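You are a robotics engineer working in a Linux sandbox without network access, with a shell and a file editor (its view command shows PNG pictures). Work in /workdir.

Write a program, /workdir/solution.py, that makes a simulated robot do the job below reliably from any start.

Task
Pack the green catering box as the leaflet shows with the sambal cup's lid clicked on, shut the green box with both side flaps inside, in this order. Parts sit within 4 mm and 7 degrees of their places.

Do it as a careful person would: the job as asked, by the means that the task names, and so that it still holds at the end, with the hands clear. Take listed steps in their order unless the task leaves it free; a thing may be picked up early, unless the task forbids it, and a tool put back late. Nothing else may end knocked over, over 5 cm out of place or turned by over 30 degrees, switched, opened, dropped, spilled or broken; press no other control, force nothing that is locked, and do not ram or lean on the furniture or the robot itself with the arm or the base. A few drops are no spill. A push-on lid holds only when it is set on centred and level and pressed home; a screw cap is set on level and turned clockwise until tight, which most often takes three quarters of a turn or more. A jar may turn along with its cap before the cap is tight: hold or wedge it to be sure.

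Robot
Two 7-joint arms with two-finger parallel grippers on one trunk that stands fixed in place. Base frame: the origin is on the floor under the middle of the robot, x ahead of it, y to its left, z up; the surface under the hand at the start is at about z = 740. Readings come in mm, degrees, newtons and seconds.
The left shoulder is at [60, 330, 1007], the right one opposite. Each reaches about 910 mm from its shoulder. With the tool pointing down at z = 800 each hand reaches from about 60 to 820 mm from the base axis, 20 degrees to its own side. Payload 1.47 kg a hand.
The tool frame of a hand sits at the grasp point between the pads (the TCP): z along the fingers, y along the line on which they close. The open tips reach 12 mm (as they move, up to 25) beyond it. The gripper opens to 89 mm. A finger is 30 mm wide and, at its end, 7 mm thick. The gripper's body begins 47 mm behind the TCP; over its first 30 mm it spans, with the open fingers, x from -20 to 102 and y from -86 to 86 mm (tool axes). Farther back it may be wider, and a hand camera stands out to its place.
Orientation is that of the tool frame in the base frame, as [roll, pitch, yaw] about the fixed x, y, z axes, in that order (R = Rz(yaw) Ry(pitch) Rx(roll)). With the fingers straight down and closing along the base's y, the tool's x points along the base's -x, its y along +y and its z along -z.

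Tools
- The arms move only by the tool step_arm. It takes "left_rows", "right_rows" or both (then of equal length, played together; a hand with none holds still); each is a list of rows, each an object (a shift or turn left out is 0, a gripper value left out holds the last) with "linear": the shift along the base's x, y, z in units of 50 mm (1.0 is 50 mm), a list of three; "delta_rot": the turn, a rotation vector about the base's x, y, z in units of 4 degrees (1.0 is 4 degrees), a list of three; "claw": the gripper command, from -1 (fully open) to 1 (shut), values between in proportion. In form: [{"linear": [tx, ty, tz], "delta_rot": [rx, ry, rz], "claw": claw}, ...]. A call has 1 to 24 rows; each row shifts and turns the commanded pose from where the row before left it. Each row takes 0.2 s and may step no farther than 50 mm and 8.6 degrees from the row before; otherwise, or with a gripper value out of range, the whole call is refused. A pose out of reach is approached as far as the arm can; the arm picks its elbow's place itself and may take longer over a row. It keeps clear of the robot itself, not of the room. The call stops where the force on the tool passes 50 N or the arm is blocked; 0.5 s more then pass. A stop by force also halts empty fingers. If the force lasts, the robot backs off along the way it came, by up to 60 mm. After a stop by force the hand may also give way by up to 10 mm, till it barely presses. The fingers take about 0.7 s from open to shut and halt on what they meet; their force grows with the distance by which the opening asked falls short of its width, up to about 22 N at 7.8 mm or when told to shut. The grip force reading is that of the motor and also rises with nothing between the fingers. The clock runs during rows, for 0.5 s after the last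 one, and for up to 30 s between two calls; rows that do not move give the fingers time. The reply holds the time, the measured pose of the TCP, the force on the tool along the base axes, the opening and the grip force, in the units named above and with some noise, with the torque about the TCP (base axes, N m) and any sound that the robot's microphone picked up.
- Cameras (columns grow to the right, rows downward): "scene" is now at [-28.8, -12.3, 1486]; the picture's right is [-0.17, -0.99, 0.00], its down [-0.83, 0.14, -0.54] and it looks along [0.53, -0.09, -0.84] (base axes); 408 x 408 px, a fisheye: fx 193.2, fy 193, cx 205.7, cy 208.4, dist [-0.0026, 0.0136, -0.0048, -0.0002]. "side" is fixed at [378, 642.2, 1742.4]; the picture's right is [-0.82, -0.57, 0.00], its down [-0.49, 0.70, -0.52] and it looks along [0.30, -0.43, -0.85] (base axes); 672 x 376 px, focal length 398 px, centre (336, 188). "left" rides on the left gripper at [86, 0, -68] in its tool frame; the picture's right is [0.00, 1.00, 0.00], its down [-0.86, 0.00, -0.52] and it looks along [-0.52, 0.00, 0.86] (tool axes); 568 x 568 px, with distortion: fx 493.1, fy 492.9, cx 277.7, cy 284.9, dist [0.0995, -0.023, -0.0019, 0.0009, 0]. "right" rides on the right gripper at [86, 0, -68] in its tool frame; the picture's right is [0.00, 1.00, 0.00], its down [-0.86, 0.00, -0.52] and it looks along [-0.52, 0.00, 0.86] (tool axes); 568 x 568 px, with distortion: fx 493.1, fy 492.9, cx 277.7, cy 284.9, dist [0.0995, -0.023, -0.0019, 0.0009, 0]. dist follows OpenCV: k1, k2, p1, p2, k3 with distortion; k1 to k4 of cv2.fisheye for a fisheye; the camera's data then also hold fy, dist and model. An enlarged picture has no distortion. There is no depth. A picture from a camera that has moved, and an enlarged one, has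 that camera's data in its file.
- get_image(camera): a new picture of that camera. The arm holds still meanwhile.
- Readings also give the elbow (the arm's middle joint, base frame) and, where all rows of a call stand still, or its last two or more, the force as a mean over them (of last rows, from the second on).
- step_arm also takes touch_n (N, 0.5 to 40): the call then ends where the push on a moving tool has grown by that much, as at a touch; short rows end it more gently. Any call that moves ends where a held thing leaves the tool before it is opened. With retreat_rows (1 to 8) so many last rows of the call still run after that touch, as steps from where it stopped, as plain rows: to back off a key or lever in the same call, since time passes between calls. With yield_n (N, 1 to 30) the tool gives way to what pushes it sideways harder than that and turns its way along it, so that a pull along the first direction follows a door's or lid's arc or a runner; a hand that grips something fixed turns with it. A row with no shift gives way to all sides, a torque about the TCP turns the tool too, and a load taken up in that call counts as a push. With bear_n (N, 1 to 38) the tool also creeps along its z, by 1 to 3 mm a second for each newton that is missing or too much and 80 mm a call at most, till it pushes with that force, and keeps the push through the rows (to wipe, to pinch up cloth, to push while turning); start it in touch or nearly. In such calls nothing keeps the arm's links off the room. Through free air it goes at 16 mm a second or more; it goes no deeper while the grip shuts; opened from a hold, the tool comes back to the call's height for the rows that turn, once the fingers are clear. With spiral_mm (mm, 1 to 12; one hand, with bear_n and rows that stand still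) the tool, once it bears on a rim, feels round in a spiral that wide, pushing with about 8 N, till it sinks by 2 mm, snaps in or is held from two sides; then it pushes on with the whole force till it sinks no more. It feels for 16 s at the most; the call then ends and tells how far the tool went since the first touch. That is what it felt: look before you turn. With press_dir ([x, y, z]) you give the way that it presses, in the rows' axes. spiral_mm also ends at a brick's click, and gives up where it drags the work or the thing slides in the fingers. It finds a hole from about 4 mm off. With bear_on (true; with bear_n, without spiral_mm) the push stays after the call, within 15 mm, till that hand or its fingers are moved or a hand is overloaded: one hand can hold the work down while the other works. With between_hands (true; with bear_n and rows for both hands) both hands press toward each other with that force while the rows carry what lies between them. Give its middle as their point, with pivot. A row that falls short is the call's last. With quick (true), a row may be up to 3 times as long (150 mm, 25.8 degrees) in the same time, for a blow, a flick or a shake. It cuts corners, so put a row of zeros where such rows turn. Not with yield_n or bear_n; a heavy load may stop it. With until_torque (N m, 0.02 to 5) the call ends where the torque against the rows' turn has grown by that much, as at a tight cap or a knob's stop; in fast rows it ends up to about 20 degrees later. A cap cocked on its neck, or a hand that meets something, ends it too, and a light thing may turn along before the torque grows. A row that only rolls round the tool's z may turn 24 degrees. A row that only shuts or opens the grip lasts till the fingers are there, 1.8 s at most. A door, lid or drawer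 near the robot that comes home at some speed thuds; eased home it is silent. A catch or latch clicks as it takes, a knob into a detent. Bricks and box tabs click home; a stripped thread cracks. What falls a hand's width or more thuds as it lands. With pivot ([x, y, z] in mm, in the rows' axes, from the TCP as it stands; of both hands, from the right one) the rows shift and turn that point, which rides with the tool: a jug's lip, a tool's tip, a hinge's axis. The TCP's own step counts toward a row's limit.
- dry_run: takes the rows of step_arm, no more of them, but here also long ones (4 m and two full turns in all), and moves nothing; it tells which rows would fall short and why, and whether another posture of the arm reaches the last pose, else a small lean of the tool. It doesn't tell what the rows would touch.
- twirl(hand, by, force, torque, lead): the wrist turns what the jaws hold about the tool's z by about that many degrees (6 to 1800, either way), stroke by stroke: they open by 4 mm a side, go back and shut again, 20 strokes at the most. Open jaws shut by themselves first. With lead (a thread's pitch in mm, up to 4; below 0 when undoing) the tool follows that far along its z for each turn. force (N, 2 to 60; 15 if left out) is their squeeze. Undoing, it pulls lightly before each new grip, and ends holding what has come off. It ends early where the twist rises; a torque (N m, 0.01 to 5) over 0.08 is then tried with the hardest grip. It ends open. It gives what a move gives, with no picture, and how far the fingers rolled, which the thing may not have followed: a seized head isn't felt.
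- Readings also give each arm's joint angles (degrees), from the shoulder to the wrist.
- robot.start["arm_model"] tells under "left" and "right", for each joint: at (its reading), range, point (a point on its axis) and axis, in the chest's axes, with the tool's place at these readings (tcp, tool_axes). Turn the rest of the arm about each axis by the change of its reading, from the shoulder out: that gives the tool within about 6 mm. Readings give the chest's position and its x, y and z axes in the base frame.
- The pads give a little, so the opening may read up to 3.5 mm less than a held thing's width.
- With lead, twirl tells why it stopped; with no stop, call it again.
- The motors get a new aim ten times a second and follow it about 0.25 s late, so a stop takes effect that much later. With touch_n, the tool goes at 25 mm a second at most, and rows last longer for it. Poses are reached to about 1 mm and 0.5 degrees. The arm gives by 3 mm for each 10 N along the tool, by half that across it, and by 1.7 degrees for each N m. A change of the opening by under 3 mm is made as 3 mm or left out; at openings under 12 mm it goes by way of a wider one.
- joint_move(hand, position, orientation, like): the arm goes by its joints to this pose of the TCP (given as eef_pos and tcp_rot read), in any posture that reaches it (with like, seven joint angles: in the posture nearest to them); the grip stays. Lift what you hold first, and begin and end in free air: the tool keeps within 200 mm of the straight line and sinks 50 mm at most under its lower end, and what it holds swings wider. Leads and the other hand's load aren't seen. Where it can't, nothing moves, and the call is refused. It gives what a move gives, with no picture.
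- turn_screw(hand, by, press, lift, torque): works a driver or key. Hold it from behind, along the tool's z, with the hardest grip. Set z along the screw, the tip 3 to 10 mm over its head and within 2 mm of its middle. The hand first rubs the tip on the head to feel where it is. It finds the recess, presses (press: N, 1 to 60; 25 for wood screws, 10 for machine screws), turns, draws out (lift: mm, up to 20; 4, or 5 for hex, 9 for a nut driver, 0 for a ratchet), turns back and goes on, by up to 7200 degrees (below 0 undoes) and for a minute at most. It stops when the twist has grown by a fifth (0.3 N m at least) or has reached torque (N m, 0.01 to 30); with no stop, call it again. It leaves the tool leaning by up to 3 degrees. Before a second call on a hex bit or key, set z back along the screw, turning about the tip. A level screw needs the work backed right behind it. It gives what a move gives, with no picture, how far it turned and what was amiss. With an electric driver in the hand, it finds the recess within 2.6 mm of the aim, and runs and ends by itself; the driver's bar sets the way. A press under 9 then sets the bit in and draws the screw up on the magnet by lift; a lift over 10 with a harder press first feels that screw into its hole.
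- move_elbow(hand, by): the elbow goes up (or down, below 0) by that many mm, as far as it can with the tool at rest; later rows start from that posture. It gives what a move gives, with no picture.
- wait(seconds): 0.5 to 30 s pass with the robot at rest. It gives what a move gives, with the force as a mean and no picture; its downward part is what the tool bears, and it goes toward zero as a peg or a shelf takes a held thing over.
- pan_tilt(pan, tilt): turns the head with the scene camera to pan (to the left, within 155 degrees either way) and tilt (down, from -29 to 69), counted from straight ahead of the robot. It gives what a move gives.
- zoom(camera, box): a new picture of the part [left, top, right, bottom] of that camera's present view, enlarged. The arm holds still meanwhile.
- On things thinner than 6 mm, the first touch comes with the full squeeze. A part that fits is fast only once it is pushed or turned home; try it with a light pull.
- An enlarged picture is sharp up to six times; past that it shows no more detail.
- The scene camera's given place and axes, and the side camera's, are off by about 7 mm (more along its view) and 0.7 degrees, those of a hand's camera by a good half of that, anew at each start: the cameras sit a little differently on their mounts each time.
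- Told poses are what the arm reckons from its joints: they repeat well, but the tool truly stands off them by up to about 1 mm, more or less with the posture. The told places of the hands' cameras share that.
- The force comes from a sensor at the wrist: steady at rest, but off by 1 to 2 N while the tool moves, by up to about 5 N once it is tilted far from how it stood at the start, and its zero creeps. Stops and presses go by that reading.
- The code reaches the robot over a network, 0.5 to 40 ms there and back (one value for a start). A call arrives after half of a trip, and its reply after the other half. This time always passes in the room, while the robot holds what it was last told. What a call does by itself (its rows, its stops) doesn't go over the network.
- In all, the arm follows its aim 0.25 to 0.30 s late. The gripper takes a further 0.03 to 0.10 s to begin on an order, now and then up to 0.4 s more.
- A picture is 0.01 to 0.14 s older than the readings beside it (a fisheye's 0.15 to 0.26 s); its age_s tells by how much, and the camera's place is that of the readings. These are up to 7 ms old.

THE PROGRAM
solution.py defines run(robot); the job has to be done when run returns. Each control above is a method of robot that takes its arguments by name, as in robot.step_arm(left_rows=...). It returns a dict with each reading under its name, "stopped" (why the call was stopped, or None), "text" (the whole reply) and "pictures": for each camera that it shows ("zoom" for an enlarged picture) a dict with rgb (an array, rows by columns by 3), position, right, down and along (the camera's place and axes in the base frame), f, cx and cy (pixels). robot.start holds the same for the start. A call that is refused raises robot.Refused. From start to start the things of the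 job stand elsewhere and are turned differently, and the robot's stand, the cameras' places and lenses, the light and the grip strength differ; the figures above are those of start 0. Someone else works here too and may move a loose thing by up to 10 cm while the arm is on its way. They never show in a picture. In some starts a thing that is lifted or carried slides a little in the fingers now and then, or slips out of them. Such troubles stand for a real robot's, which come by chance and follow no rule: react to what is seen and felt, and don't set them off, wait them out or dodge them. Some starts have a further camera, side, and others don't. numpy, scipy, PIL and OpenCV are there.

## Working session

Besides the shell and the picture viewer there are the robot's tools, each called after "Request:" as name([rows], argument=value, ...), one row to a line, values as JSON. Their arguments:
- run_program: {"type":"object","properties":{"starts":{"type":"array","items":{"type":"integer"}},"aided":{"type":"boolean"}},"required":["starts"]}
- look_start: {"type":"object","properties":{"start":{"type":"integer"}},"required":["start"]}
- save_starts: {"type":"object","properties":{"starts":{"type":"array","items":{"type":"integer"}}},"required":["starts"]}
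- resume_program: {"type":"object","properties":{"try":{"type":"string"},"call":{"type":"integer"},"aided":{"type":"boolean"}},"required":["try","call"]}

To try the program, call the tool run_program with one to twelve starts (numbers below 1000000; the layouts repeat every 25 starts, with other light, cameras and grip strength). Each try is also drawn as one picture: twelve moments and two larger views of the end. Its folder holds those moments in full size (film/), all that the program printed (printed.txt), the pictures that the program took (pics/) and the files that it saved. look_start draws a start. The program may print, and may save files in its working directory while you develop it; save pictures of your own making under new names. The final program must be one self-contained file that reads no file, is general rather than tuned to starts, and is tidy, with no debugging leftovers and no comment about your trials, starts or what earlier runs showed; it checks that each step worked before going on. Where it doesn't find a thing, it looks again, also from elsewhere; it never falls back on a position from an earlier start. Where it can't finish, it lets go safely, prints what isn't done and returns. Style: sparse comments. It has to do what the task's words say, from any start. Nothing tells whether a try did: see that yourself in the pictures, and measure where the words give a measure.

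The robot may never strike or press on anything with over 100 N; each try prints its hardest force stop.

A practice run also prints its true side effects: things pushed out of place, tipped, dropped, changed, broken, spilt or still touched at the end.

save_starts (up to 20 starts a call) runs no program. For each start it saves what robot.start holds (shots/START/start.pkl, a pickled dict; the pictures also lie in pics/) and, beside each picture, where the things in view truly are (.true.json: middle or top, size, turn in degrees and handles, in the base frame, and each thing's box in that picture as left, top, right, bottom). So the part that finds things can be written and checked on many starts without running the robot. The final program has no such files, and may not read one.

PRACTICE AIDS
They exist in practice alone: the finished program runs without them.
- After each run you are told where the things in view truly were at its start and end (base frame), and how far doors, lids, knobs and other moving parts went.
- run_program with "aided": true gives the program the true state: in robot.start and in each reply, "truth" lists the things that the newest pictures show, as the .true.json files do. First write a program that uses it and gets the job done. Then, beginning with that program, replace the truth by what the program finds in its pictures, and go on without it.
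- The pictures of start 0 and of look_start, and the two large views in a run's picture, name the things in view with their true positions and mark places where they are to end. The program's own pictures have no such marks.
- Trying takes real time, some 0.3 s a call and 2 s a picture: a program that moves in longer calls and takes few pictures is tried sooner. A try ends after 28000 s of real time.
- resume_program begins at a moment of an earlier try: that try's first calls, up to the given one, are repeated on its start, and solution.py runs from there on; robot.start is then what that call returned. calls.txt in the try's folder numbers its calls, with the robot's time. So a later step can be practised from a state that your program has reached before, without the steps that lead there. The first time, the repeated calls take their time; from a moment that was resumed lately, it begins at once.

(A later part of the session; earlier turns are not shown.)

```bash
cd /workdir; sed -n 290,530p src/g_job.py; cat dev/wrap.py dev/res.py dev/x1.py dev/env.py
```

```text
        low = raised(self.aim(arm, spot), 20)
        self.step(arm, hover(low @ arm.load.pose, grasp), low, step=20)
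        if name != 'liner' and spot is None:
            self.sight(arm, spot)
        self.settle(arm, raised(self.aim(arm, spot), 20))

    def put(self, arm, spot=None):
        """Sets the load down in its place, or else at a spot on the table, and lets go."""
        name, grip, goal = arm.load.name, GRIP[arm.load.name], self.aim(arm, spot)
        if name == 'cap' and spot is None and not self.scene.clicked:
            self.click(arm, goal)
        else:
            stopped = self.follow({arm: arm.path([arm.pose, goal], 10)[1:]}, touch_n=5)
            if arm.pose[2, 3] - goal[2, 3] > (8 if spot is None else 20):
                self.unhindered(stopped)
        self.scene.move(name, self.scene.target(name) if spot is None else spot)
        arm.grip(grip.release if spot is None else grip.approach)
        arm.load = None
        self.step(arm, arm.pose @ shift(z=-12), raised(arm.pose @ shift(z=-12), HOVER - 12), step=20)

    def click(self, arm, goal):
        """Feels for the cup's rim with the cap, finds where the cap drops over it, and presses it home."""
        self.step(arm, raised(goal, 12) @ shift(5))
        idle = arm.force
        if not self.creep(arm, 1, idle, lambda force: force > 1.5, 12):
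            raise Trouble('the cap does not meet the cup')
        rim = arm.pose[2, 3]
        for x, y, _ in np.vstack([(0, 0, 0), ring(1.7, 0, 7)[[0, 3, 4, 1, 6, 2, 5]], ring(3.3, 0, 11)]):
            over = shift(*rz(yaw_of(goal))[:2, :2] @ (x, y), rim + 1.5 - goal[2, 3]) @ goal
            self.step(arm, raised(arm.pose, 4 * (arm.force[2] - idle[2] > 1)), over)
            self.settle(arm, over)
            self.step(arm, raised(over, -4))
            if arm.pose[2, 3] < rim - 1.5 and arm.force[2] - idle[2] < 2:
                break
        else:
            raise Trouble('the cap does not go over the rim')
        self.rig.heard = ''
        self.creep(arm, 1.5, idle, lambda force: force > 34 or 'snap' in self.rig.heard)
        self.creep(arm, -2, idle, lambda force: force < 2.5)
        if 'snap' not in self.rig.heard:
            raise Trouble('the cap does not click')
        self.scene.clicked = True

    def plan(self, name, goal):
        return best_transfer(self.arms, self.scene, name, goal) or best_transfer(self.arms, self.scene, name, goal, 3)

    def carry(self, name, spot=None):
        goal = self.scene.target(name) if spot is None else spot
        way = self.plan(name, goal)
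        if not way:
            self.set_aside(name, goal)
            way = self.plan(name, goal)
        if not way:
            raise Trouble(f'the {name} is out of reach')
        self.take(name, way)
        self.bring(way.arm, spot)
        self.put(way.arm, spot)

    def set_aside(self, name, goal=None, reserved=()):
        """Puts a thing on a free spot, from where it can go to its goal."""
        for spot in side_spots(self.scene, name, reserved)[:60]:
            if best_transfer(self.arms, self.scene, name, spot) and (
                    goal is None or best_transfer(self.arms, self.scene.after(name, spot), name, goal)):
                return self.carry(name, spot)
        raise Trouble(f'the {name} is out of reach')

    def nudge(self, name):
        """Takes a thing that is nearly in its place, and shifts it there."""
        ways = transfers(self.arms, self.scene, name, self.scene.target(name), 1)
        if ways:
            self.take(name, ways[0])
            self.settle(ways[0].arm, raised(self.aim(ways[0].arm, None), 1.5))
            self.put(ways[0].arm)
        return bool(ways)

    def slide(self, name):
        """Rests the shut fingers lightly on a thing in the box, and draws it to its place."""
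        way = finger_rest(self.arms, self.scene, name)
        if way:
            arm, pose = way
            arm.grip(0)
            self.travel(arm, raised(pose, TABLE + HOVER + 10 - pose[2, 3] + tip(0)))
            self.step(arm, raised(pose, 5), step=20)
            self.settle(arm, raised(pose, 5))
            if self.creep(arm, 0.9, arm.force, lambda force: force > (1.2 if name == 'tofu' else 2), 14):
                self.step(arm, shift(*self.scene.offset(name)) @ arm.pose, step=1)
            self.step(arm, raised(arm.pose, 6), raised(arm.pose, 60), step=20)
        return bool(way)

    def insist(self, action):
        """Repeats an action until it works, taking stock anew after each mishap."""
        for attempt in range(TRIES):
            try:
                if attempt:
                    self.recover()
                return action()
            except Trouble as trouble:
                if attempt == TRIES - 1:
                    raise
                print(f'Trying again: {trouble}')

    def recover(self):
        for arm in self.arms:
            self.back_off(arm)
        for arm in self.arms:
            if arm.load:
                origin = arm.load.origin
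                self.bring(arm, origin)
                self.put(arm, origin)
        if 'box' not in self.lost or self.scene.contents():
            self.inspect()
        for name in THINGS:
            if name in self.lost:
                self.hunt(name, self.middle(name))

    # ------------------------------------------------------------ the steps

    def set_box(self):
        """Stands the box where both hands can shut it."""
        choices = []
        for spot, in_way in itertools.islice(box_spots(self.arms, self.scene), 5):
            if spot is self.scene.at['box'] or transfers(self.arms, self.scene, 'box', spot, enough=1) or in_way:
                hard = 0 if in_way else hard_things(self.arms, self.scene, spot)
                choices.append((hard + 1.5 * len(in_way), len(choices), spot, in_way))
                if not hard:
                    break
        if not choices:
            raise Trouble('there is no room for the box')
        spot, in_way = min(choices)[2:]
        stays = spot is self.scene.at['box']
        for name in in_way:
            self.set_aside(name, reserved=box_room(spot))
        if not stays:
            self.carry('box', spot)

    def measure_box(self):
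        """Looks at the box from all round with both hands, which also tells better how their cameras sit."""
        first = self.free_arm(self.middle('box'))
        views = [self.look(arm, self.middle('box'), 380, 0, turn) for arm in (first, first.other) for turn in (-70, 0, 70)]
        if not self.update('box', views):
            self.lost.append('box')
            raise Trouble('the box is not where it was set down')
        still = [name for name in ('liner', 'cap', 'cup', 'tofu', 'drumstick')
                 if self.eyes.fit(name, self.overview, self.scene.at[name], NEARBY).agreement > SEEN]
        self.eyes.calibrate(views + self.overview[:4], {'box': views, **{name: self.overview for name in still}})

    def correct(self, name):
        """Sets right a thing that sits off its place in the box; False if there is nothing to be done."""
        shifted, turned = self.scene.error(name)
        if name == 'liner':
            return self.scene.contents() == [name] and (shifted > 1.6 or turned > 1.2) and self.nudge(name)
        if name in FOODS and turned > 4.5 and self.nudge(name):
            return True
        return name != 'cup' and norm(self.scene.offset(name)) > 1.7 and self.slide(name)

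    def pack(self, name):
        """Puts a thing in its place, and sees that all in the box sits well."""
        due = ORDER[:ORDER.index(name) + 1]
        for thing in due:
            if not self.scene.packed(thing):
                self.carry(thing)
                self.inspect()
        for attempt in range(4):
            for thing in due:
                if thing in self.lost or not self.scene.packed(thing):
                    raise Trouble(f'the {thing} is not in its place')
            if attempt == 3 or not [thing for thing in due if self.correct(thing)]:
                break
            self.inspect()

    def fold_flap(self, arm):
        """Straddles a flap with the fingers and turns it in."""
        side, scene = -arm.side, self.scene
        arm.grip(25)
        self.travel(arm, scene.at['box'] @ fork(side, scene.hinges[0], scene.hinges[1 + (side > 0)], 25, 70), alone=False)
        self.eyes.snap(arm)
        box, lid, fold = scene.at['box'], scene.hinges[0], scene.hinges[1 + (side > 0)]
        self.step(arm, box @ fork(side, lid, fold, 25), step=20, touch_n=4)
        arm.grip(3.5)
        self.unhindered(self.follow({arm: [box @ fork(side, lid, f) for f in np.linspace(fold, FOLDED, 15)]}))
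        scene.hinges[1 + (side > 0)] = FOLDED

    def tuck_in(self):
        """Folds both flaps and lowers the lid until they are inside the box."""
        for arm in self.arms:
            self.fold_flap(arm)
        box, lid, right = self.scene.at['box'], self.scene.hinges[0], self.rig.right
        idle = right.force[2]
        right.grip(0)
        if right.width < 0.2:
            raise Trouble('the flap is not between the fingers')
        sunk, lower = 0.0, 1.5
        for angles in np.linspace(lid, HALF_SHUT, 16).reshape(4, 4):  # the pinching hand keeps the box down on the table
            self.unhindered(self.follow({arm: [raised(box, -(sunk + lower) * (arm is right)) @ fork(-arm.side, a, FOLDED)
                                               for a in angles] for arm in self.arms}))
            sunk = (box @ fork(1, angles[-1], FOLDED))[2, 3] - right.pose[2, 3]
            lower = np.clip((3 + idle - right.force[2]) / 3, -1.5, 1.5)
        for arm in self.arms:
            arm.grip(14)
        self.scene.hinges[:] = HALF_SHUT, 92, 92
        self.unhindered(self.follow({arm: [box @ fork(-arm.side, HALF_SHUT, FOLDED, 14, d) for d in (15, 30, 50, 70, 85)]
                                     + [box @ fork(-arm.side, a, FOLDED, 14, 85) for a in np.linspace(HALF_SHUT, 85, 8)]
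                                     for arm in self.arms}))
        for arm in self.arms:
            self.park(arm)

    def press_lid(self):
        arm, box = self.rig.right, self.scene.at['box']
        arm.grip(0)
        way = [box @ shift(*apply(lid_frame(a), (0, -125, 0))) @ pinch((0, 15.5, 0), 90, 0, 0) for a in np.linspace(70, 2, 18)]
        self.travel(arm, way[0])
        idle = arm.force
        self.unhindered(self.follow({arm: way[1:]}))
        self.creep(arm, 1.5, idle, lambda force: force > 3, 8)
        self.scene.hinges[:] = 0, 97, 97
        self.back_off(arm)

    def shut(self):
        self.tuck_in()
        self.update('box', self.look_into_box())
        self.press_lid()
        self.update('box', self.look_into_box())


def run(robot):
    job = Job(robot)
    try:
        job.survey()
        job.insist(job.set_box)
        job.insist(job.measure_box)
        for name in ORDER:
            job.insist(lambda: job.pack(name))
        job.shut()
        for arm in job.arms:
            job.park(arm)
    except Trouble as trouble:
        print('Not done:', trouble)


# ================= dev only
import pickle, time as _time, traceback
np.set_printoptions(precision=1, suppress=True, linewidth=200)
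SHORT={'green catering box':'box','divided liner':'liner','paper rice parcel':'rice','fried drumstick':'drumstick','sambal cup':'cup','sambal cup lid':'cap','fried tofu':'tofu','fried tempeh':'tempeh','baby cucumber':'cucumber'}
TRACE=open('trace.txt','w'); TR={}; HELD=set(); LOG=open('log.txt','w'); SHOTS=[]; J=[None]; NC=[0]; CTX=[]
def log(*a): print(f"[{NC[0]} {J[0].rig.state['time']:.0f}]",*a,file=LOG,flush=True)
def tpose(n):
    t=TR[n]; return shift(*t['centre'][:2],t['centre'][2]-t['size'][2]/2)@rz(t['yaw'])
def terr(n,P):
    if n not in TR or P is None: return ''
    T=tpose(n); per=360 if n in('box','liner','drumstick') else 180
    d=apply(P,(0,0,TR[n]['size'][2]/2))-TR[n]['centre']; d=d@level(P)[:3,:3]
    return f"err {d} "+('' if n in ROUND else f"{(yaw_of(P)-yaw_of(T)+per/2)%per-per/2:.1f}")
KNOWN={'stopped','text','time','chest position','chest axes','head pan, tilt','truth','arm_model','pictures'}|{h+'_'+k for h in('left','right') for k in('eef_pos','tcp_rot','contact_force','mean force','ft_torque','grip_width','finger_force','joint angles','elbow')}|{'taken'}|{h+" joints allow a turn about the tool's z of" for h in('left','right')}; SAID=set()
def joints(): return ' '.join(a.name[0]+str(a.read('joint angles').round().astype(int).tolist()).replace(' ','') for a in J[0].arms)
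_call=Rig.call
def call(self,tool,**k):
    t0=self.state['time']; r=_call(self,tool,**k); NC[0]+=1
    if tool!='get_image':
        hs=[a for a in self.arms if a.name+'_rows' in k or k.get('hand')==a.name]
        print(NC[0],'/'.join(CTX[-2:]),tool[:5],max([len(k.get(a.name+'_rows',[])) for a in self.arms]),f"{r['time']-t0:.1f}s",*[f"{a.name[0]} {a.pose[:3,3].round(1)} {a.read('joint angles').round().astype(int).tolist()} w{a.width} g{a.read('finger_force')} F{a.force}" for a in hs],file=TRACE,flush=True)
    for t in r.get('truth') or []:
        n=SHORT.get(t['name'],t['name']); o=TR.get(n)
        if o and n in SIZE and n not in HELD and norm(np.subtract(t['centre'],o['centre']))>8: log('  MOVED',n,o['centre'],'->',t['centre'],t['yaw'],t['tilt'],'/'.join(CTX))
        if n in HELD and not any(a.load and a.load.name==n for a in self.arms): HELD.discard(n)
        TR[n]=t
    HELD.update(a.load.name for a in self.arms if a.load)
    if r.get('stopped'): log('STOP',tool,r['stopped'][:200],joints())
    extra=set(r)-KNOWN
    lines=[l for l in r['text'].split('\n') if l and l.split(':')[0] not in KNOWN and not l.startswith('stopped')]
    for l in lines:
        key=''.join(c for c in l if not c.isdigit())[:40]
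        if key not in SAID or 'sound' in l or 'hear' in l: SAID.add(key); log('TEXT',tool,l[:260])
    return r
Rig.call=call
_snap=Eyes.snap
def snap(self,arm):
    v=_snap(self,arm); v.index=len(SHOTS)
    pic=dict(v.picture); pic['rgb']=cv2.imencode('.png',np.asarray(pic['rgb']))[1]
    SHOTS.append(dict(hand=arm.name,pic=pic,width=arm.width,truth=dict(TR),at=dict(self.scene.at),load=arm.load and tuple(arm.load[:2]),near=v.near,hinges=self.scene.hinges.copy(),ctx=list(CTX),call=NC[0],mount=arm.mount,grey=arm.grey,packed=self.scene.contents()))
    if arm.load and arm.load.name in TR: log('  held',v.index,terr(arm.load.name,v.tool@arm.load.pose),'tilt',TR[arm.load.name].get('tilt'),arm.width,arm.read('finger_force'),'J3',arm.read('joint angles')[2])
    return v
Eyes.snap=snap
_fit=Eyes.fit
def fit(self,name,views,guess,*a,**k):
    f=_fit(self,name,views,guess,*a,**k)
    if not CTX or CTX[-1]!='search': log('  fit',name,[v.index for v in views],f'{f.agreement:.2f} moved {apart(f.pose,guess):.1f}',terr(name,f.pose),self.scene.hinges+f.hinges if name=='box' else '')
    return f
Eyes.fit=fit
def traced(cls,fn,after=None,quiet=False):
    f=getattr(cls,fn)
    def g(self,*a,**k):
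        CTX.append(fn); t=_time.process_time()
        if not quiet: log(fn,*[x if isinstance(x,str) else x.name for x in a if isinstance(x,(str,Arm))])
        try: r=f(self,*a,**k)
        except Trouble as e: log('TROUBLE in',fn,e); raise
        finally: CTX.pop()
        if after: after(self,r,*a)
        return r
    setattr(cls,fn,g)
traced(Eyes,'search',lambda s,r,n,v:log('  search',n,len(v),f'{r[0]:.2f}',terr(n,r.pose)),True)
traced(Eyes,'calibrate',lambda s,r,*a:log('  mounts',*[np.r_[(inv(m.told_mount)@m.mount)[:3,3],10*turn_between(m.told_mount,m.mount)] for m in s.rig.arms],terr('box',s.scene.at.get('box'))))
def desc(G): return f"{round(bearing(G[:3,1])+90)%360}/{np.degrees(np.arcsin(G[2,0])):.0f}"
traced(Job,'take',lambda s,r,n,w:log('  took',w.arm.name,desc(w.grasp),f'cost {w.cost:.0f} width {w.arm.width} force {w.arm.read("finger_force")}'))
for fn in ('bring','put','hunt','set_aside','set_box','shut','inspect','nudge','slide','click','recover','tuck_in','press_lid'): traced(Job,fn)
def result(n):
    if n not in TR or 'box' not in TR: return '?'
    B=tpose('box'); want=Scene(); want.at['box']=B; want.at['liner']=want.target('liner'); want.at['cup']=want.target('cup'); W=want.target(n); per=360 if n in('liner','drumstick') else 180
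    return f"{n[:4]}{apply(inv(W),TR[n]['centre'])-(0,0,TR[n]['size'][2]/2)}"+('' if n in ROUND else f"{(TR[n]['yaw']-yaw_of(B)+per/2)%per-per/2:.0f}")
def packed(s,r,n):
    log('  ALL',*[result(m) for m in s.scene.contents()])
    log('  RESULT',result(n),'believed',s.scene.error(n),joints()); pickle.dump(dict(wall=s.rig.wall,at=s.scene.at,trodden=s.scene.trodden,hinges=s.scene.hinges,clicked=s.scene.clicked,dishes=s.scene.dishes,mounts=[(a.mount,a.told_mount,a.grey) for a in s.arms],start=START),open(f'state_{NC[0]}.pkl','wb'))
traced(Job,'pack',packed)
_grip=Arm.grip
def peek(arm,tag):
    n=arm.load.name; J[0].eyes.snap(arm)
    if n in TR and n!='box': log('  '+tag,result(n),'tilt',TR[n]['tilt'],'box',TR['box']['centre'],TR['box']['yaw'],result('liner'),'lid',TR.get('box lid',{}).get('now'),'hand',arm.name[0],desc(inv(arm.load.pose)))
def grip(self,w):
    let=self.load and TR and CTX and CTX[-1]=='put'
    if let: peek(self,'BEFORE')
    r=_grip(self,w)
    if let: J[0].rig.call('wait',seconds=0.5); peek(self,'AFTER')
    if w<55 and w!=GRIP['box'].approach and w not in(18,44,40) and CTX and CTX[-1] in ('take','tuck_in','press_lid'): log('  grip',w,self.width,self.read('finger_force'))
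    return r
Arm.grip=grip
_creep=Job.creep
def creep(self,arm,depth,idle,done,*a):
    z=arm.pose[:3,3]; n=NC[0]; r=_creep(self,arm,depth,idle,done,*a); log('  creep',depth,r,NC[0]-n,arm.pose[:3,3]-z,arm.force-idle,self.rig.heard[-30:]); return r
Job.creep=creep
_check=Job.check_load
def check_load(self,arm,view=None):
    if not arm.load: return
    n=arm.load.name; P=arm.pose@arm.load.pose; O=arm.load.origin
    try: return _check(self,arm,view)
    except Trouble:
        J[0].rig.call('wait',seconds=1); J[0].rig.call('get_image',camera='scene'); J[0].eyes.snap(arm); t=TR.get(n,{})
        log('  SLIP',n,CTX,'from',O[:3,3],'at',P[:3,3],'lies',t.get('centre'),t.get('yaw'),'tilt',t.get('tilt'),t.get('foot_top_z'),'box',self.scene.at.get('box',np.eye(4))[:2,3]); raise
Job.check_load=check_load
_swing=Arm.swing
def swing(self,pose,like):
    q=self.read('joint angles'); r=_swing(self,pose,like)
    if np.abs(self.read('joint angles')-like).max()>6: log('  POSTURE',self.name,q.round(),'like',like.round(),'got',self.read('joint angles').round(),pose[:3,3].round())
    return r
Arm.swing=swing
_travel=Job.travel
def travel(self,arm,*goals,**k):
    try: return _travel(self,arm,*goals,**k)
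    except Trouble as e:
        if 'no free way' in str(e):
            log('  NOWAY',arm.name,arm.pose[:3,3],joints(),goals[0][:3,3],len(goals)); pickle.dump(dict(scene=vars(self.scene),state={k:v for k,v in self.rig.state.items() if k!='pictures'},arm=arm.name,goals=goals,wall=self.rig.wall,load=arm.load and tuple(arm.load)),open(f'noway_{NC[0]}.pkl','wb'))
        raise
Job.travel=travel
_insist=Job.insist
def insist(self,action):
    try: return _insist(self,action)
    except Trouble as e:
        n=(self.lost+[None])[0]
        if n in(None,'box','liner','cup') or any(a.load for a in self.arms): raise
        print('SKIP',n,e); self.scene.at.pop(n,None); self.lost=[]
Job.insist=insist
_init=Job.__init__
def init(self,robot): _init(self,robot); J[0]=self
Job.__init__=init
_run=run
def run(robot):
    global START
    START={k:v for k,v in robot.start.items() if k!='pictures'}; START['pictures']={h:robot.start['pictures'][h] for h in ('left','right') if h in robot.start.get('pictures',{})}
    t=_time.process_time()
    try: _run(robot)
    except Exception: log(traceback.format_exc()); print(traceback.format_exc()[-300:])
    pickle.dump(dict(shots=SHOTS,start=START),open('shots.pkl','wb'))
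    print(f"t={J[0].rig.state['time']:.0f} cpu={_time.process_time()-t:.0f}",*([result(n) for n in ORDER] if TR else []))


class Proxy:
    def __init__(s,robot,start): s.robot,s.start=robot,start
    def __getattr__(s,k): return getattr(s.robot,k)
def resumed(robot,path):
    global START
    st=pickle.load(open(path,'rb')); START=st['start']; job=Job(Proxy(robot,START))
    job.rig.wall=st.get('wall',-500); job.scene.at.update(st['at']); job.scene.trodden[:]=st.get('trodden',[]); job.scene.clicked=st.get('clicked'); job.scene.dishes=st.get('dishes',[]); job.scene.hinges[:]=st.get('hinges',(107,0,0))
    for a,(m,t,g) in zip(job.arms,st['mounts']): a.mount,a.told_mount,a.grey=m,t,g
    job.rig.call('wait',seconds=0.5)
    return job
def run(robot):
    job=resumed(robot,RESUME); t=_time.process_time()
    try: experiment(job)
    except Exception: log(traceback.format_exc()); print(traceback.format_exc()[-300:])
    pickle.dump(dict(shots=SHOTS,start=START),open('shots.pkl','wb'))
    print(f"t={J[0].rig.state['time']:.0f} cpu={_time.process_time()-t:.0f}")
def state(tag):
    r=J[0].rig.call('get_image',camera='scene')
    print(tag,joints(),*[a.read('contact_force') for a in J[0].arms],*[a.width for a in J[0].arms],*[f"{t['name']}:{t.get('now')}" for t in r.get('truth',[]) if 'now' in t])
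RESUME='/workdir/runs/036_start5/state_624.pkl'
NAMES=('drumstick','rice','cap','tofu','tempeh','cucumber')
def tell(tag):
    job=J[0]; job.rig.call('get_image',camera='scene'); B=tpose('box')
    d=np.array([apply(inv(B),TR[n]['centre'])[:2]-PLACE['cup' if n=='cap' else n][1][:2] for n in NAMES])
    print(tag,TR['box lid']['now'],'y',d[:,1],f"{d[:,1].mean():.1f} x {d[:,0].mean():.1f}",TR['box']['centre'],job.rig.right.force,job.rig.right.width,job.rig.left.width,job.rig.heard); job.rig.heard=''
def experiment(job):
    right,left=job.rig.right,job.rig.left
    def loose(box,a): return box@flap_frame(-1,a,FOLDED)@shift(z=-4.25)@inv(flap_frame(-1,a,FOLDED))@fork(-1,a,FOLDED,12)
    job.fold_flap(left); box,lid=job.scene.at['box'],job.scene.hinges[0]; left.grip(12); job.step(left,loose(box,lid)); tell('fold')
    job.fold_flap(right); right.grip(0); tell('pinch')
    def go(a,b,dz,n): job.follow({right:[raised(box,-dz)@fork(1,x,FOLDED) for x in np.linspace(a,b,n+1)[1:]],left:[loose(box,x) for x in np.linspace(a,b,n+1)[1:]]})
    for dz,n in ((1.5,8),(1.5,24),(1.5,4),(3,8),(3,24),(0,24)):
        go(lid,lid,dz,1); go(lid,75,dz,n); tell(f'down {dz} {n}'); go(75,lid,dz,n); tell('   up')
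import sys,time; sys.path.insert(0,'/workdir/dev')
from dv import *
import os
exec(''.join(open(f'/workdir/src/{n}').read() for n in sorted(os.listdir('/workdir/src')) if n.endswith('.py')))
np.set_printoptions(precision=1, suppress=True, linewidth=200)
STARTS=(0,1,2,4,5,8,10,14,15,17,18)
class FakeRobot:
    def __init__(s,start): s.start=start
def setup(k):
    d=data(k); rig=Rig(FakeRobot(d['start'])); views={}
    for s in d['shots']:
        arm=getattr(rig,s['hand']); rig.state[arm.name+'_grip_width']=s['width']
        v=views[SHORT.get(s['tag'],s['tag']),s['hand'][0]]=View(arm,s['pic']); v.near=[]
    T={SHORT[n]:shift(*t['centre'][:2],t['foot_top_z'][0])@rz(t['yaw']) for n,t in d['truth'].items() if n in SHORT}
    return rig,views,T
def balance(rig,V):
    for a in rig.arms:
        px=np.concatenate([v.raw[:350:4,::4].reshape(-1,3) for key,v in V.items() if v.arm is a and key[0].startswith('sur')])+1
        a.grey=(np.median(px/px[:,1:2],0)*np.median(px[:,1])).astype(np.float32)
def draw(v,parts,im=None,z=1,col=(255,0,255),cover=(),common=False):
    if im is None: im=cv2.resize(((np.asarray(v.picture['rgb'])/255.)**0.8*255).astype(np.uint8),None,fx=z,fy=z,interpolation=cv2.INTER_CUBIC)
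    a,b,s,n=v.outline(parts,4 if z==1 else 2,common=common); P=np.vstack(parts); P=P[a]+s*(P[b]-P[a]); uv=v.project(P)[~hidden(list(cover),P,v.camera[:3,3])]
    for u in ((uv+0.5)*z-0.5).round().astype(int):
        if 0<=u[0]<im.shape[1] and 0<=u[1]<im.shape[0]: im[u[1]:u[1]+1+(z>2),u[0]:u[0]+1+(z>2)]=col
    return im
def crop(v,P,half,im,z):
    u=(v.project(P)*z).astype(int); h=half*z; im=np.pad(im,((h,h),(h,h),(0,0))); u=np.clip(u,0,568*z-1); return im[u[1]:u[1]+2*h,u[0]:u[0]+2*h]
def calibrated(k):
    rig,V,T=setup(k); balance(rig,V); f=f'/workdir/data/cal{k}.npy'
    if os.path.exists(f): x=np.load(f)
    else:
        sc=Scene(); sc.at=T; ft=[]; terms=[]
        for key,v in V.items():
            i=0 if v.arm is rig.left else 6
            def cam(x,v=v,i=i): return nudged(v.tool@v.arm.told_mount,x[i:i+6])
            terms.append((v,'box',v.fingers(),lambda x,cam=cam:(cam(x),[apply(T['box']@shift(x[12],x[13],0)@rz(x[14]),p) for p in box_form(105+x[15],[0,0])])))
            terms.append((v,'liner',v.fingers()+sc.blocks('liner'),lambda x,cam=cam:(cam(x),[apply(T['liner']@shift(x[16],x[17],0)@rz(x[18]),FORMS['liner'][0])])))
            if key[0].startswith('sur'): ft.append((v,'fingers',carried(v.tool,[finger_blocks(v.width)[i] for i in (1,6)]),lambda x,v=v,cam=cam:(cam(x),[apply(v.tool,p) for p in pad_form(v.width)])))
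        x,q,n=adjust(ft,np.zeros(12),[3,3,5,.3,.3,.3]*2,[45,30,15,6,3,3])
        x,q,n=adjust(terms+ft,np.r_[x,np.zeros(7)],[5,5,8,1,1,1]*2+[3,3,1,2]+[3,3,1],[10,6,3,3]); np.save(f,x)
    rig.left.mount=nudged(rig.left.told_mount,x[:6]); rig.right.mount=nudged(rig.right.told_mount,x[6:12])
    return rig,V,T
SH={v:k for k,v in SHORT.items()}
def load(run):
    import glob,pickle
    d=pickle.load(open(glob.glob(f'/workdir/runs/*{run}/shots.pkl')[-1] if '_' in run else sorted(glob.glob(f'/workdir/runs/*_start{run}/shots.pkl'))[-1],'rb'))
    rig=Rig(FakeRobot(d['start'])); V=[]
    for s in d['shots']:
        arm=getattr(rig,s['hand']); rig.state[arm.name+'_grip_width']=s['width']; arm.load=s['load'] and Load(s['load'][0],s['load'][1],Scene().shape(s['load'][0]),None); s['pic']['rgb']=cv2.imdecode(s['pic']['rgb'],1)
        v=View(arm,s['pic']); v.near=s.get('near',[]); v.s=s; v.index=len(V); arm.mount=s['mount']; arm.grey=s['grey']; V.append(v)
        v.T={n:shift(*t['centre'][:2],t['foot_top_z'][0])@rz(t['yaw']) for n,t in s['truth'].items() if n in SH}
    return rig,V
def bright(v,z=1,g=0.6): return cv2.resize(((np.asarray(v.picture['rgb'])/255.)**g*255).astype(np.uint8),None,fx=z,fy=z,interpolation=cv2.INTER_CUBIC)
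```

```bash
cd /workdir; grep -n -A28 "take cap" runs/036_start12/log.txt | cut -c1-200 | head -90; ls runs/036_start13
```

```text
154:[249 336] take cap
155-[251 339]   fit cap [62] 0.99 moved 1.8 err [-1.9 -2.4 -0. ]  
156-[254 342]   fit cap [63] 0.95 moved 0.5 err [-1.9 -2.9 -0. ]  
157-[260 347]   fit cap [64] 0.82 moved 0.6 err [-2.2 -2.5 -0. ]  
158-[261 349]   grip 37 44.8 27.1
159-[262 350]   took right 150/0 cost 14 width 44.8 force 28.0
160-[262 350] bring right
161-[263 351]   MOVED cap [594.0, -369.0, 745.0] -> [593.0, -369.0, 817.0] -163.0 0 pack/bring
162-[267 358]   held 65 err [ 2.7 -0.1  0.4]  tilt 0 44.8 27.9 J3 5.3
163-[267 358]   fit liner [65] 0.56 moved 1.3 err [ 2.  -0.3 -0. ] -0.5 
164-[267 358]   fit cup [65] 0.85 moved 0.8 err [1.5 0.8 1. ]  
165-[269 360]   held 66 err [ 3.5  0.5 -0.4]  tilt 0 44.8 27.5 J3 5.2
166-[269 360]   fit liner [66] 0.55 moved 3.0 err [ 1.8  2.7 -0. ] 0.1 
167-[270 360] put right
168-[270 360] click right
169-[278 366]   creep 1 True 7 [-0.5  0.3 -7.1] [0.3 0.1 1.7] 
170-[370 444] TROUBLE in click the cap does not go over the rim
171-[370 444] TROUBLE in put the cap does not go over the rim
172-[370 444] TROUBLE in pack the cap does not go over the rim
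173-[370 444] recover
174-[371 445] bring right
175-[375 452]   held 67 err [2.7 2.1 0.2]  tilt 4 44.8 27.4 J3 -0.5
176-[379 456] put right
177-[381 457]   held 68 err [2.8 2.5 0.2]  tilt 3 44.8 27.5 J3 -0.7
178-[381 457]   BEFORE cap[368.6 151.5 -26.5] tilt 3 box [467.0, 0.0, 769.0] -90.0 line[-0.  -1.  -0.5]0 lid -10.1 hand r 150/0
179-[384 459]   held 69 err [3.1 2.3 0.1]  tilt 0 62.0 0.1 J3 -0.7
180-[384 459]   AFTER cap[368.6 151.5 -27.5] tilt 0 box [467.0, 0.0, 769.0] -90.0 line[-0.  -1.  -0.5]0 lid -10.1 hand r 150/0
181-[385 461] inspect
182-[391 471]   fit box [70, 71] 0.87 moved 4.0 err [ 2.2 -0.5 -0.5] -0.2 [102.9   0.4   2. ]
--
188:[391 471] take cap
189-[393 474]   fit cap [72] 0.99 moved 1.5 err [ 1.8  2.1 -0. ]  
190-[396 477]   fit cap [73] 0.95 moved 0.9 err [ 0.9  2.1 -0. ]  
191-[402 483]   fit cap [74] 0.84 moved 0.8 err [ 1.5  2.6 -0. ]  
192-[403 484]   grip 37 44.8 27.5
193-[404 485]   took right 150/0 cost 14 width 44.8 force 27.0
194-[404 485] bring right
195-[405 487]   MOVED cap [594.0, -371.0, 745.0] -> [594.0, -371.0, 817.0] -163.0 0 pack/bring
196-[408 492]   held 75 err [ 2.9 -1.7  0. ]  tilt 0 44.8 27.5 J3 -1.2
197-[408 492]   fit liner [75] 0.52 moved 0.5 err [ 2.4 -0.2 -0. ] -1.2 
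198-[408 492]   fit cup [75] 0.84 moved 0.9 err [1.6 1.2 1. ]  
199-[410 494]   held 76 err [ 3.  -0.9  0.4]  tilt 1 44.8 27.8 J3 -1.2
200-[410 494]   fit liner [76] 0.59 moved 3.7 err [ 1.5  3.3 -0. ] -0.0 
201-[413 496] put right
202-[413 496] click right
203-[421 502]   creep 1 True 7 [-0.3 -0.3 -6.1] [-0.4 -0.2  1.6] 
204-[516 582] TROUBLE in click the cap does not go over the rim
205-[516 582] TROUBLE in put the cap does not go over the rim
206-[516 582] TROUBLE in pack the cap does not go over the rim
207-[516 582] recover
208-[517 583] bring right
209-[521 589]   held 77 err [2.8 0.1 0.5]  tilt 0 44.8 27.1 J3 0.1
210-[523 592] put right
211-[525 593]   held 78 err [3.2 0.2 0. ]  tilt 0 44.8 27.5 J3 -0.2
212-[525 593]   BEFORE cap[370.6 151.5 -26.5] tilt 0 box [467.0, 0.0, 769.0] -90.0 line[ 0.   0.  -0.5]0 lid -10.7 hand r 150/0
213-[528 595]   held 79 err [3.  0.2 1.2]  tilt 0 61.5 0.0 J3 -0.2
214-[528 595]   AFTER cap[370.6 151.5 -27.5] tilt 0 box [467.0, 0.0, 769.0] -90.0 line[ 0.   0.  -0.5]0 lid -10.7 hand r 150/0
215-[529 597] inspect
216-[531 601]   POSTURE right [  -0.   -2.   11.  138.   67.   57. -125.] like [  11.   -3.    0.  138.   67.   56. -125.] got [  -0.   -2.   11.  138.   67.   57. -125.] [451. -99. 924.]
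--
223:[536 610] take cap
224-[538 613]   fit cap [82] 0.99 moved 2.2 err [ 2.2  1.3 -0. ]  
225-[541 615]   fit cap [83] 0.96 moved 0.7 err [ 2.1  2.  -0. ]  
226-[547 621]   fit cap [84] 0.86 moved 0.2 err [ 2.4  2.  -0. ]  
227-[548 622]   grip 37 44.8 27.4
228-[549 624]   took right 180/0 cost 14 width 44.8 force 27.4
229-[549 624] bring right
230-[550 625]   MOVED cap [595.0, -373.0, 745.0] -> [594.0, -373.0, 816.0] -164.0 0 pack/bring
231-[551 628] STOP step_arm stopped in row 12 (right hand): the held thing left the tool; the commanded pose is now the measured one l[-6,-18,0,103,13,96,86] r[7,0,13,140,0,39,-19]
232-[554 629]   SLIP cap ['pack', 'bring'] from [ 593.4 -373.9  740. ] at [ 445.4 -192.8  812.1] lies [513.0, -208.0, 745.0] -15.0 tilt 180 [740.0, 750.0] box [466.8  -1.7]
233-[554 629] TROUBLE in bring the cap slipped out of the fingers
234-[554 629] TROUBLE in pack the cap slipped out of the fingers
235-[554 629] recover
236-[555 630] inspect
237-[556 631]   POSTURE right [  7.  -2.  13. 139.   1.  42. -20.] like [ 20.  -2.   0. 139.   0.  42. -19.] got [  7.  -2.  13. 139.   1.  43. -20.] [ 445. -193.  857.]
238-[562 641]   fit box [86, 87] 0.82 moved 0.2 err [ 1.7 -0.4 -0.5] -0.2 [103.2   0.1   2.3]
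239-[562 641]   fit liner [86, 87] 0.57 moved 0.0 err [ 1.4 -1.7 -0. ] -0.6 
240-[562 641]   fit drumstick [86, 87] 0.89 moved 0.1 err [ 1.4 -0.8  1.4] -0.5 
241-[562 641]   fit rice [86, 87] 0.58 moved 0.9 err [ 3.4 -2.4  4.8] 0.5 
242-[562 641]   fit cup [86, 87] 0.88 moved 0.0 err [2.4 0.5 1. ]  
243-[562 641] hunt cap
244-[566 647]   search cap 2 0.68 err [-0.8 -1.1  0. ] 
245-[566 647] pack cap
246:[566 647] take cap
247-[568 650]   fit cap [90] 0.99 moved 0.6 err [-0.7 -1.7 -0. ]  
248-[572 654]   fit cap [91] 0.93 moved 1.1 err [-1.  -2.8  0. ]  
249-[578 659]   fit cap [92] 0.78 moved 0.6 err [-1.5 -3.1  0. ]  
250-[579 661]   grip 37 44.8 27.3
251-[580 662]   took right 180/0 cost 14 width 44.8 force 26.9
252-[580 662] bring right
calls.txt
film
film.png
log.txt
noway_152.pkl
noway_160.pkl
noway_168.pkl
noway_176.pkl
noway_184.pkl
noway_192.pkl
pics
printed.txt
shots.pkl
solution.py
state_121.pkl
state_87.pkl
trace.txt
```

View /workdir/start0/pics/000_side.png

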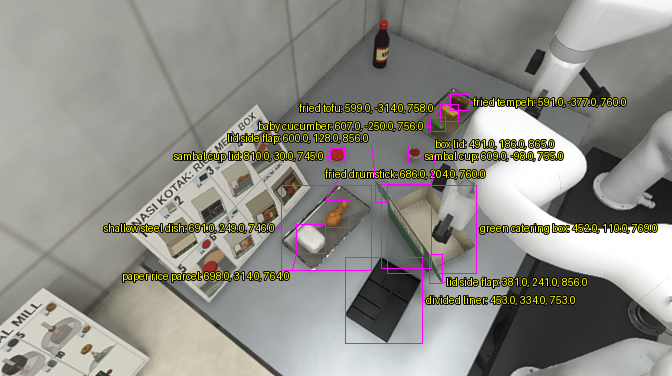

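```bash
cd /workdir; awk '$1>=268 && $1<=372' runs/036_start12/trace.txt | sed -E 's/\[[-0-9, ]+\] w/ w/' | cut -c1-110 | awk '{$2="";$3="";$5="";print}' | head -64; grep -A22 "take cap" runs/036_start11/log.txt | cut -c1-160 | head -24
```

```text
268   4  r [440.6 -2.8 812.4] w44.8 g27.5 F[-0.7 -0.8 0.1]
270   1  r [444.1 -2.4 812.5] w44.8 g27.3 F[-0.7 -0.8 0.2]
271   1  r [446.4 2.6 805. ] w44.8 g27.7 F[-0.5 -0.9 0.3]
272   1  r [446.3 2.7 803.7] w44.8 g27.6 F[-0.6 -0.7 0.4]
273   1  r [446.4 2.5 802.7] w44.8 g27.2 F[-0.7 -0.6 0.4]
274   1  r [446.4 2.5 801.5] w44.8 g27.0 F[-0.7 -0.7 0.3]
275   1  r [446.3 2.3 800.7] w44.8 g27.3 F[-0.8 -0.7 0.5]
276   1  r [447.1 2.4 799. ] w44.8 g27.4 F[-0.8 -0.8 0.1]
277   1  r [446.6 2.5 798.1] w44.8 g27.1 F[-0.8 -0.8 0.2]
278   1  r [445.9 2.9 797.9] w44.8 g27.3 F[-0.2 -0.8 2. ]
279   3  r [444.4 -2.6 799.3] w44.8 g27.7 F[-0.6 -0.6 0.2]
280   1  r [444.5 -2.4 799.2] w44.8 g27.7 F[-0.7 -0.6 0.3]
281   1  r [443.1 -2.5 799.4] w44.8 g27.6 F[-0.6 -0.8 0.1]
282   1  r [444.2 -1.9 799.1] w44.8 g27.2 F[-1. -0.8 0.4]
283   1  r [444.4 -1.9 798.1] w44.8 g27.6 F[-0.2 0. 3.4]
284   3  r [444.4 -1.6 798. ] w44.8 g27.1 F[-0.6 -1.4 2.7]
285   1  r [444.2 -1.8 798.2] w44.8 g27.2 F[-0.8 -0.8 0.4]
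286   1  r [445.3 -0.6 799.1] w44.8 g27.2 F[-0.8 -0.7 0.2]
287   1  r [445.4 -0.8 800.1] w44.8 g27.5 F[-0.7 -0.9 0.1]
288   1  r [445.5 0.5 798.1] w44.8 g27.3 F[-1.5 -1.7 5.3]
289   3  r [442.3 -4.8 798. ] w44.8 g27.5 F[-0.8 -0.6 3.5]
290   1  r [442.1 -3.6 798.3] w44.8 g27.4 F[-0.9 -1.2 1.5]
291   1  r [441.8 -3.4 798.9] w44.8 g27.5 F[-1.5 -0.3 0.2]
292   1  r [443.4 -3.6 799.2] w44.8 g27.5 F[-0.8 -0.8 0.2]
293   1  r [443.5 -3. 798.1] w44.8 g27.2 F[-1. -1.4 3.6]
294   3  r [443.5 -3.5 798.1] w44.8 g27.3 F[-1.2 -0.4 2.8]
295   1  r [443.4 -4.8 797.8] w44.8 g27.0 F[-0.7 -0.8 0.7]
296   1  r [443.8 -4.3 799.3] w44.8 g27.0 F[-1.1 -0.5 0.1]
297   1  r [444.2 -3.6 798.2] w44.8 g27.4 F[-1.4 -1.6 4. ]
298   3  r [443.5 -1. 797.9] w44.8 g27.4 F[-1. -1.1 2.6]
299   1  r [443.1 -0.6 798.5] w44.8 g27.3 F[-0.7 -0.9 0. ]
300   1  r [443. -1.5 799.4] w44.8 g27.5 F[-0.8 -0.8 0.3]
301   1  r [444. -0.1 799.5] w44.8 g27.4 F[-0.8 -0.8 0.2]
302   1  r [443.7 -0.3 797.6] w44.8 g27.3 F[-0.7 -0.8 4.5]
303   3  r [444.8 -2.6 798.1] w44.8 g27.3 F[-1.1 -0.4 2.5]
304   1  r [445.6 -3. 798. ] w44.8 g28.0 F[-0.6 -0.9 0.5]
305   1  r [446. -2. 799.9] w44.8 g27.4 F[-0.7 -0.7 0. ]
306   1  r [445.9 -1.7 798.6] w44.8 g27.5 F[-0.6 -0.8 0.2]
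307   1  r [446.2 -1.7 797.8] w44.8 g27.3 F[-1. -0.9 3.4]
308   3  r [442.3 -2.3 797.8] w44.8 g27.5 F[-0.9 -0.9 0.1]
309   1  r [442.2 -2.5 799.8] w44.8 g27.1 F[-0.8 -0.9 0.1]
310   1  r [442.3 -1.3 798.5] w44.8 g27.6 F[-0.9 -0.9 0.3]
311   1  r [441.9 -2.5 799.6] w44.8 g27.7 F[-1. -0.8 0.2]
312   1  r [442.7 -1.1 797.3] w44.8 g27.5 F[-0.7 -1.2 3.2]
313   3  r [445.9 -3.9 798.2] w44.8 g27.6 F[-1. -0.7 1.1]
314   1  r [444.8 -3.9 799.4] w44.8 g27.7 F[-0.9 -0.7 0.5]
315   1  r [444.9 -3.7 799.5] w44.8 g27.3 F[-0.7 -0.8 0.1]
316   1  r [445.9 -3.8 798.9] w44.8 g27.2 F[-0.8 -0.7 0.4]
317   1  r [445.5 -2.8 797.8] w44.8 g27.6 F[-1. -0.7 4. ]
318   3  r [445.7 0.1 797.8] w44.8 g27.5 F[-0.6 -0.5 1.8]
319   1  r [445.3 -0.1 798.5] w44.8 g27.5 F[-0.7 -0.9 0.1]
320   1  r [445.5 0.6 799.8] w44.8 g27.2 F[-0.7 -0.7 -0.1]
321   1  r [445.5 0.7 798.4] w44.8 g27.5 F[-0.7 -0.7 0.2]
322   1  r [446.5 1. 797.6] w44.8 g27.6 F[-0.7 0. 2.8]
323   3  r [443. 0.1 797.7] w44.8 g27.2 F[-1.1 -0.5 0. ]
324   1  r [444.8 1. 800.2] w44.8 g27.3 F[-0.7 -0.8 0. ]
325   1  r [443.6 0.9 798.7] w44.8 g27.6 F[-0.7 -0.8 0.2]
326   1  r [443.9 0.4 799.9] w44.8 g27.1 F[-0.6 -0.7 0.1]
327   1  r [444.3 1.9 797.2] w44.8 g27.4 F[ 0.5 -1.7 3.3]
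328   3  r [442. -0.2 797.5] w44.8 g28.0 F[-0.5 -0.6 1.1]
329   1  r [441.6 0.1 798.8] w44.8 g27.0 F[-0.8 -0.6 0.1]
330   1  r [442.9 0.6 799.9] w44.8 g27.8 F[-0.6 -0.8 0.1]
331   1  r [441. 0.6 798.5] w44.8 g27.5 F[-0.7 -0.8 0.1]
332   1  r [442.7 0.1 797.5] w44.8 g28.1 F[-1. -0.4 2. ]
[297 400] take cap
[301 408]   fit cap [74] 0.93 moved 0.9 err [-2.1 -1.2  0. ]  
[304 412]   fit cap [75] 0.84 moved 3.3 err [-1.3  2.1 -0. ]  
[310 417]   fit cap [76] 0.81 moved 1.1 err [-0.4  1.6 -0. ]  
[311 419]   grip 37 45.0 21.9
[312 420]   took right 30/20 cost 45 width 45.0 force 21.8
[312 420] bring right
[313 421]   MOVED cap [772.0, -16.0, 745.0] -> [771.0, -16.0, 816.0] -176.0 0 pack/bring
[317 432]   held 77 err [-1.9  2.1  1.6]  tilt 4 44.3 21.2 J3 5.3
[317 432]   fit liner [77] 0.58 moved 3.6 err [-2.1 -5.5 -0. ] 0.4 
[317 432]   fit cup [77] 0.54 moved 5.3 err [-2.5  0.7  1. ]  
[319 433]   held 78 err [-2.3  1.3  1.7]  tilt 4 44.3 20.6 J3 3.2
[319 433]   fit liner [78] 0.46 moved 0.3 err [-2.4 -5.7 -0. ] 0.7 
[320 434] put right
[320 434] click right
[326 439]   creep 1 True 5 [ 0.6  0.3 -4.2] [-0.2 -0.2  1.8] 
[352 459]   creep 1.5 True 21 [ 0.9  1.5 -7.4] [ 3.4  6.9 34.1] 
[353 461]   MOVED cup [473.0, -34.0, 758.0] -> [469.0, -42.0, 759.0] 53.0 2 pack/put/click
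[353 461] STOP step_arm stopped in row 1 (right hand): the held thing left the tool; the commanded pose is now the measured one l[-6,-18,0,102,13,96,85] r[40,26
[354 462]   MOVED cup [469.0, -42.0, 759.0] -> [473.0, -32.0, 768.0] 53.0 2 pack/put/click
[354 462]   creep -2 True 2 [0.3 0.6 0.7] [ 0.  -0.1 -0.1] 
[354 462] TROUBLE in click the cap does not click
[354 462] TROUBLE in put the cap does not click
```

```bash
cd /workdir; for s in 2 5 7 9 10 11 13 14 15 16 19; do echo "== $s"; grep -A6 "^\S* \S* click" runs/036_start$s/log.txt | grep -E "click|creep" | cut -c1-130; grep -B8 "^\S* \S* click" runs/036_start$s/log.txt | grep -E "fit (liner|cup)" | cut -c1-100; done
```

```text
== 2
[410 548] click left
[418 554]   creep 1 True 7 [ 0.2  0.  -6.3] [ 0.6 -0.2  2.3] 
[438 570]   creep 1.5 True 7 [ 0.1 -0.3 -4.3] [-0.3 -0.4 10.4] snap
[441 573]   creep -2 True 3 [-1.   1.3  0.4] [0.1 0.1 0.7] snap
[405 544]   fit liner [98] 0.75 moved 2.0 err [-0.6 -0.8 -0. ] -0.4 
[405 544]   fit cup [98] 0.95 moved 1.0 err [ 1.2 -0.3  1. ]  
[407 545]   fit liner [99] 0.70 moved 0.7 err [-0.3 -0.2 -0. ] -0.4 
== 5
[323 420] click right
[331 426]   creep 1 True 7 [-0.3 -0.3 -6.5] [0.  0.  2.1] 
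[362 452]   creep 1.5 True 7 [ 0.2  0.4 -4.1] [0.4 0.2 9. ] snap
[366 455]   creep -2 True 4 [-0.2 -0.4  0.6] [-0.1 -0.4 -0.3] snap
[318 416]   fit liner [77] 0.62 moved 2.3 err [-0.2  1.6 -0. ] 0.1 
[318 416]   fit cup [77] 0.88 moved 1.3 err [-0.5  2.2  1. ]  
[320 417]   fit liner [78] 0.58 moved 0.2 err [-0.3  1.4 -0. ] 0.1 
== 7
== 9
[364 495] click right
[372 501]   creep 1 True 7 [ 0.3  0.1 -6.2] [-0.3 -0.2  2.7] 
[394 519]   creep 1.5 True 7 [ 0.   0.6 -4.5] [-0.8  0.8  9.9] snap
[397 522]   creep -2 True 3 [-0.9 -1.4  0. ] [0.2 0.  0.8] snap
[359 491]   fit liner [81] 0.65 moved 1.0 err [-1.6  2.  -0. ] -0.0 
[359 491]   fit cup [81] 0.88 moved 1.1 err [-0.7  2.5  1. ]  
[361 492]   fit liner [82] 0.52 moved 0.4 err [-1.6  2.4 -0. ] 0.4 
== 10
[328 447] click right
[337 454]   creep 1 True 8 [ 0.   0.1 -6.6] [-0.7 -0.6  3.9] 
[386 494]   creep 1.5 True 8 [ 0.2  0.5 -5.2] [ 0.2 -0.2 10.7] snap
[390 497]   creep -2 True 4 [-0.5 -1.   0.2] [-0.1  0.4  0.5] snap
[323 443]   fit liner [74] 0.65 moved 1.4 err [-0.7  1.   0. ] -0.2 
[323 443]   fit cup [74] 0.88 moved 1.3 err [-0.9  1.7  1. ]  
[325 445]   fit liner [75] 0.65 moved 0.1 err [-0.7  1.2  0. ] -0.2 
== 11
[320 434] click right
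[326 439]   creep 1 True 5 [ 0.6  0.3 -4.2] [-0.2 -0.2  1.8] 
[352 459]   creep 1.5 True 21 [ 0.9  1.5 -7.4] [ 3.4  6.9 34.1] 
[353 461]   MOVED cup [473.0, -34.0, 758.0] -> [469.0, -42.0, 759.0] 53.0 2 pack/put/click
[354 462]   MOVED cup [469.0, -42.0, 759.0] -> [473.0, -32.0, 768.0] 53.0 2 pack/put/click
[354 462]   creep -2 True 2 [0.3 0.6 0.7] [ 0.  -0.1 -0.1] 
[317 432]   fit liner [77] 0.58 moved 3.6 err [-2.1 -5.5 -0. ] 0.4 
[317 432]   fit cup [77] 0.54 moved 5.3 err [-2.5  0.7  1. ]  
[319 433]   fit liner [78] 0.46 moved 0.3 err [-2.4 -5.7 -0. ] 0.7 
== 13
== 14
== 15
[255 335] click right
[263 341]   creep 1 True 7 [ 0.6  0.3 -6.3] [-0.1  0.   2.4] 
[285 359]   creep 1.5 True 7 [-0.1  0.4 -5.1] [-1.  -1.6 10.3] snap
[288 361]   creep -2 True 3 [-1.  -1.5  0.1] [-0.5  0.3  0.9] snap
[250 331]   fit liner [65] 0.63 moved 1.2 err [ 0.1 -0.   0. ] -0.7 
[250 331]   fit cup [65] 0.77 moved 0.4 err [-0.7  0.3  1. ]  
[252 333]   fit liner [66] 0.55 moved 0.6 err [0.3 0.6 0. ] -0.7 
== 16
[272 370] click right
[281 377]   creep 1 True 8 [ 0.7 -0.1 -6.5] [ 0.4 -0.3  2.4] 
[306 397]   creep 1.5 True 6 [ 0.   0.3 -4.6] [-1.1 -0.5 10.3] snap
[308 398]   creep -2 True 2 [-0.8 -1.5  0.1] [0.2 0.6 2.4] snap
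[267 367]   fit liner [65] 0.70 moved 1.1 err [ 1.8 -0.4 -0. ] 0.1 
[267 367]   fit cup [65] 0.83 moved 0.4 err [1.4 0.3 1. ]  
[269 368]   fit liner [66] 0.57 moved 0.1 err [ 1.8 -0.3 -0. ] 0.4 
== 19
[332 461] click right
[340 467]   creep 1 True 7 [ 0.6  0.3 -6.3] [-0.8  0.   2.3] 
[352 478]   creep 1.5 True 7 [ 0.5  0.2 -3.5] [1.5 0.2 8.9] snap
[356 481]   creep -2 True 4 [ 0.2 -0.1  0.9] [ 0.   0.1 -0.2] snap
[327 457]   fit liner [84] 0.60 moved 3.6 err [-1.4  1.7 -0. ] -0.6 
[327 457]   fit cup [84] 0.81 moved 0.8 err [-2.6  2.8  1. ]  
[329 459]   fit liner [85] 0.64 moved 0.3 err [-1.1  1.9 -0. ] -0.4 
```

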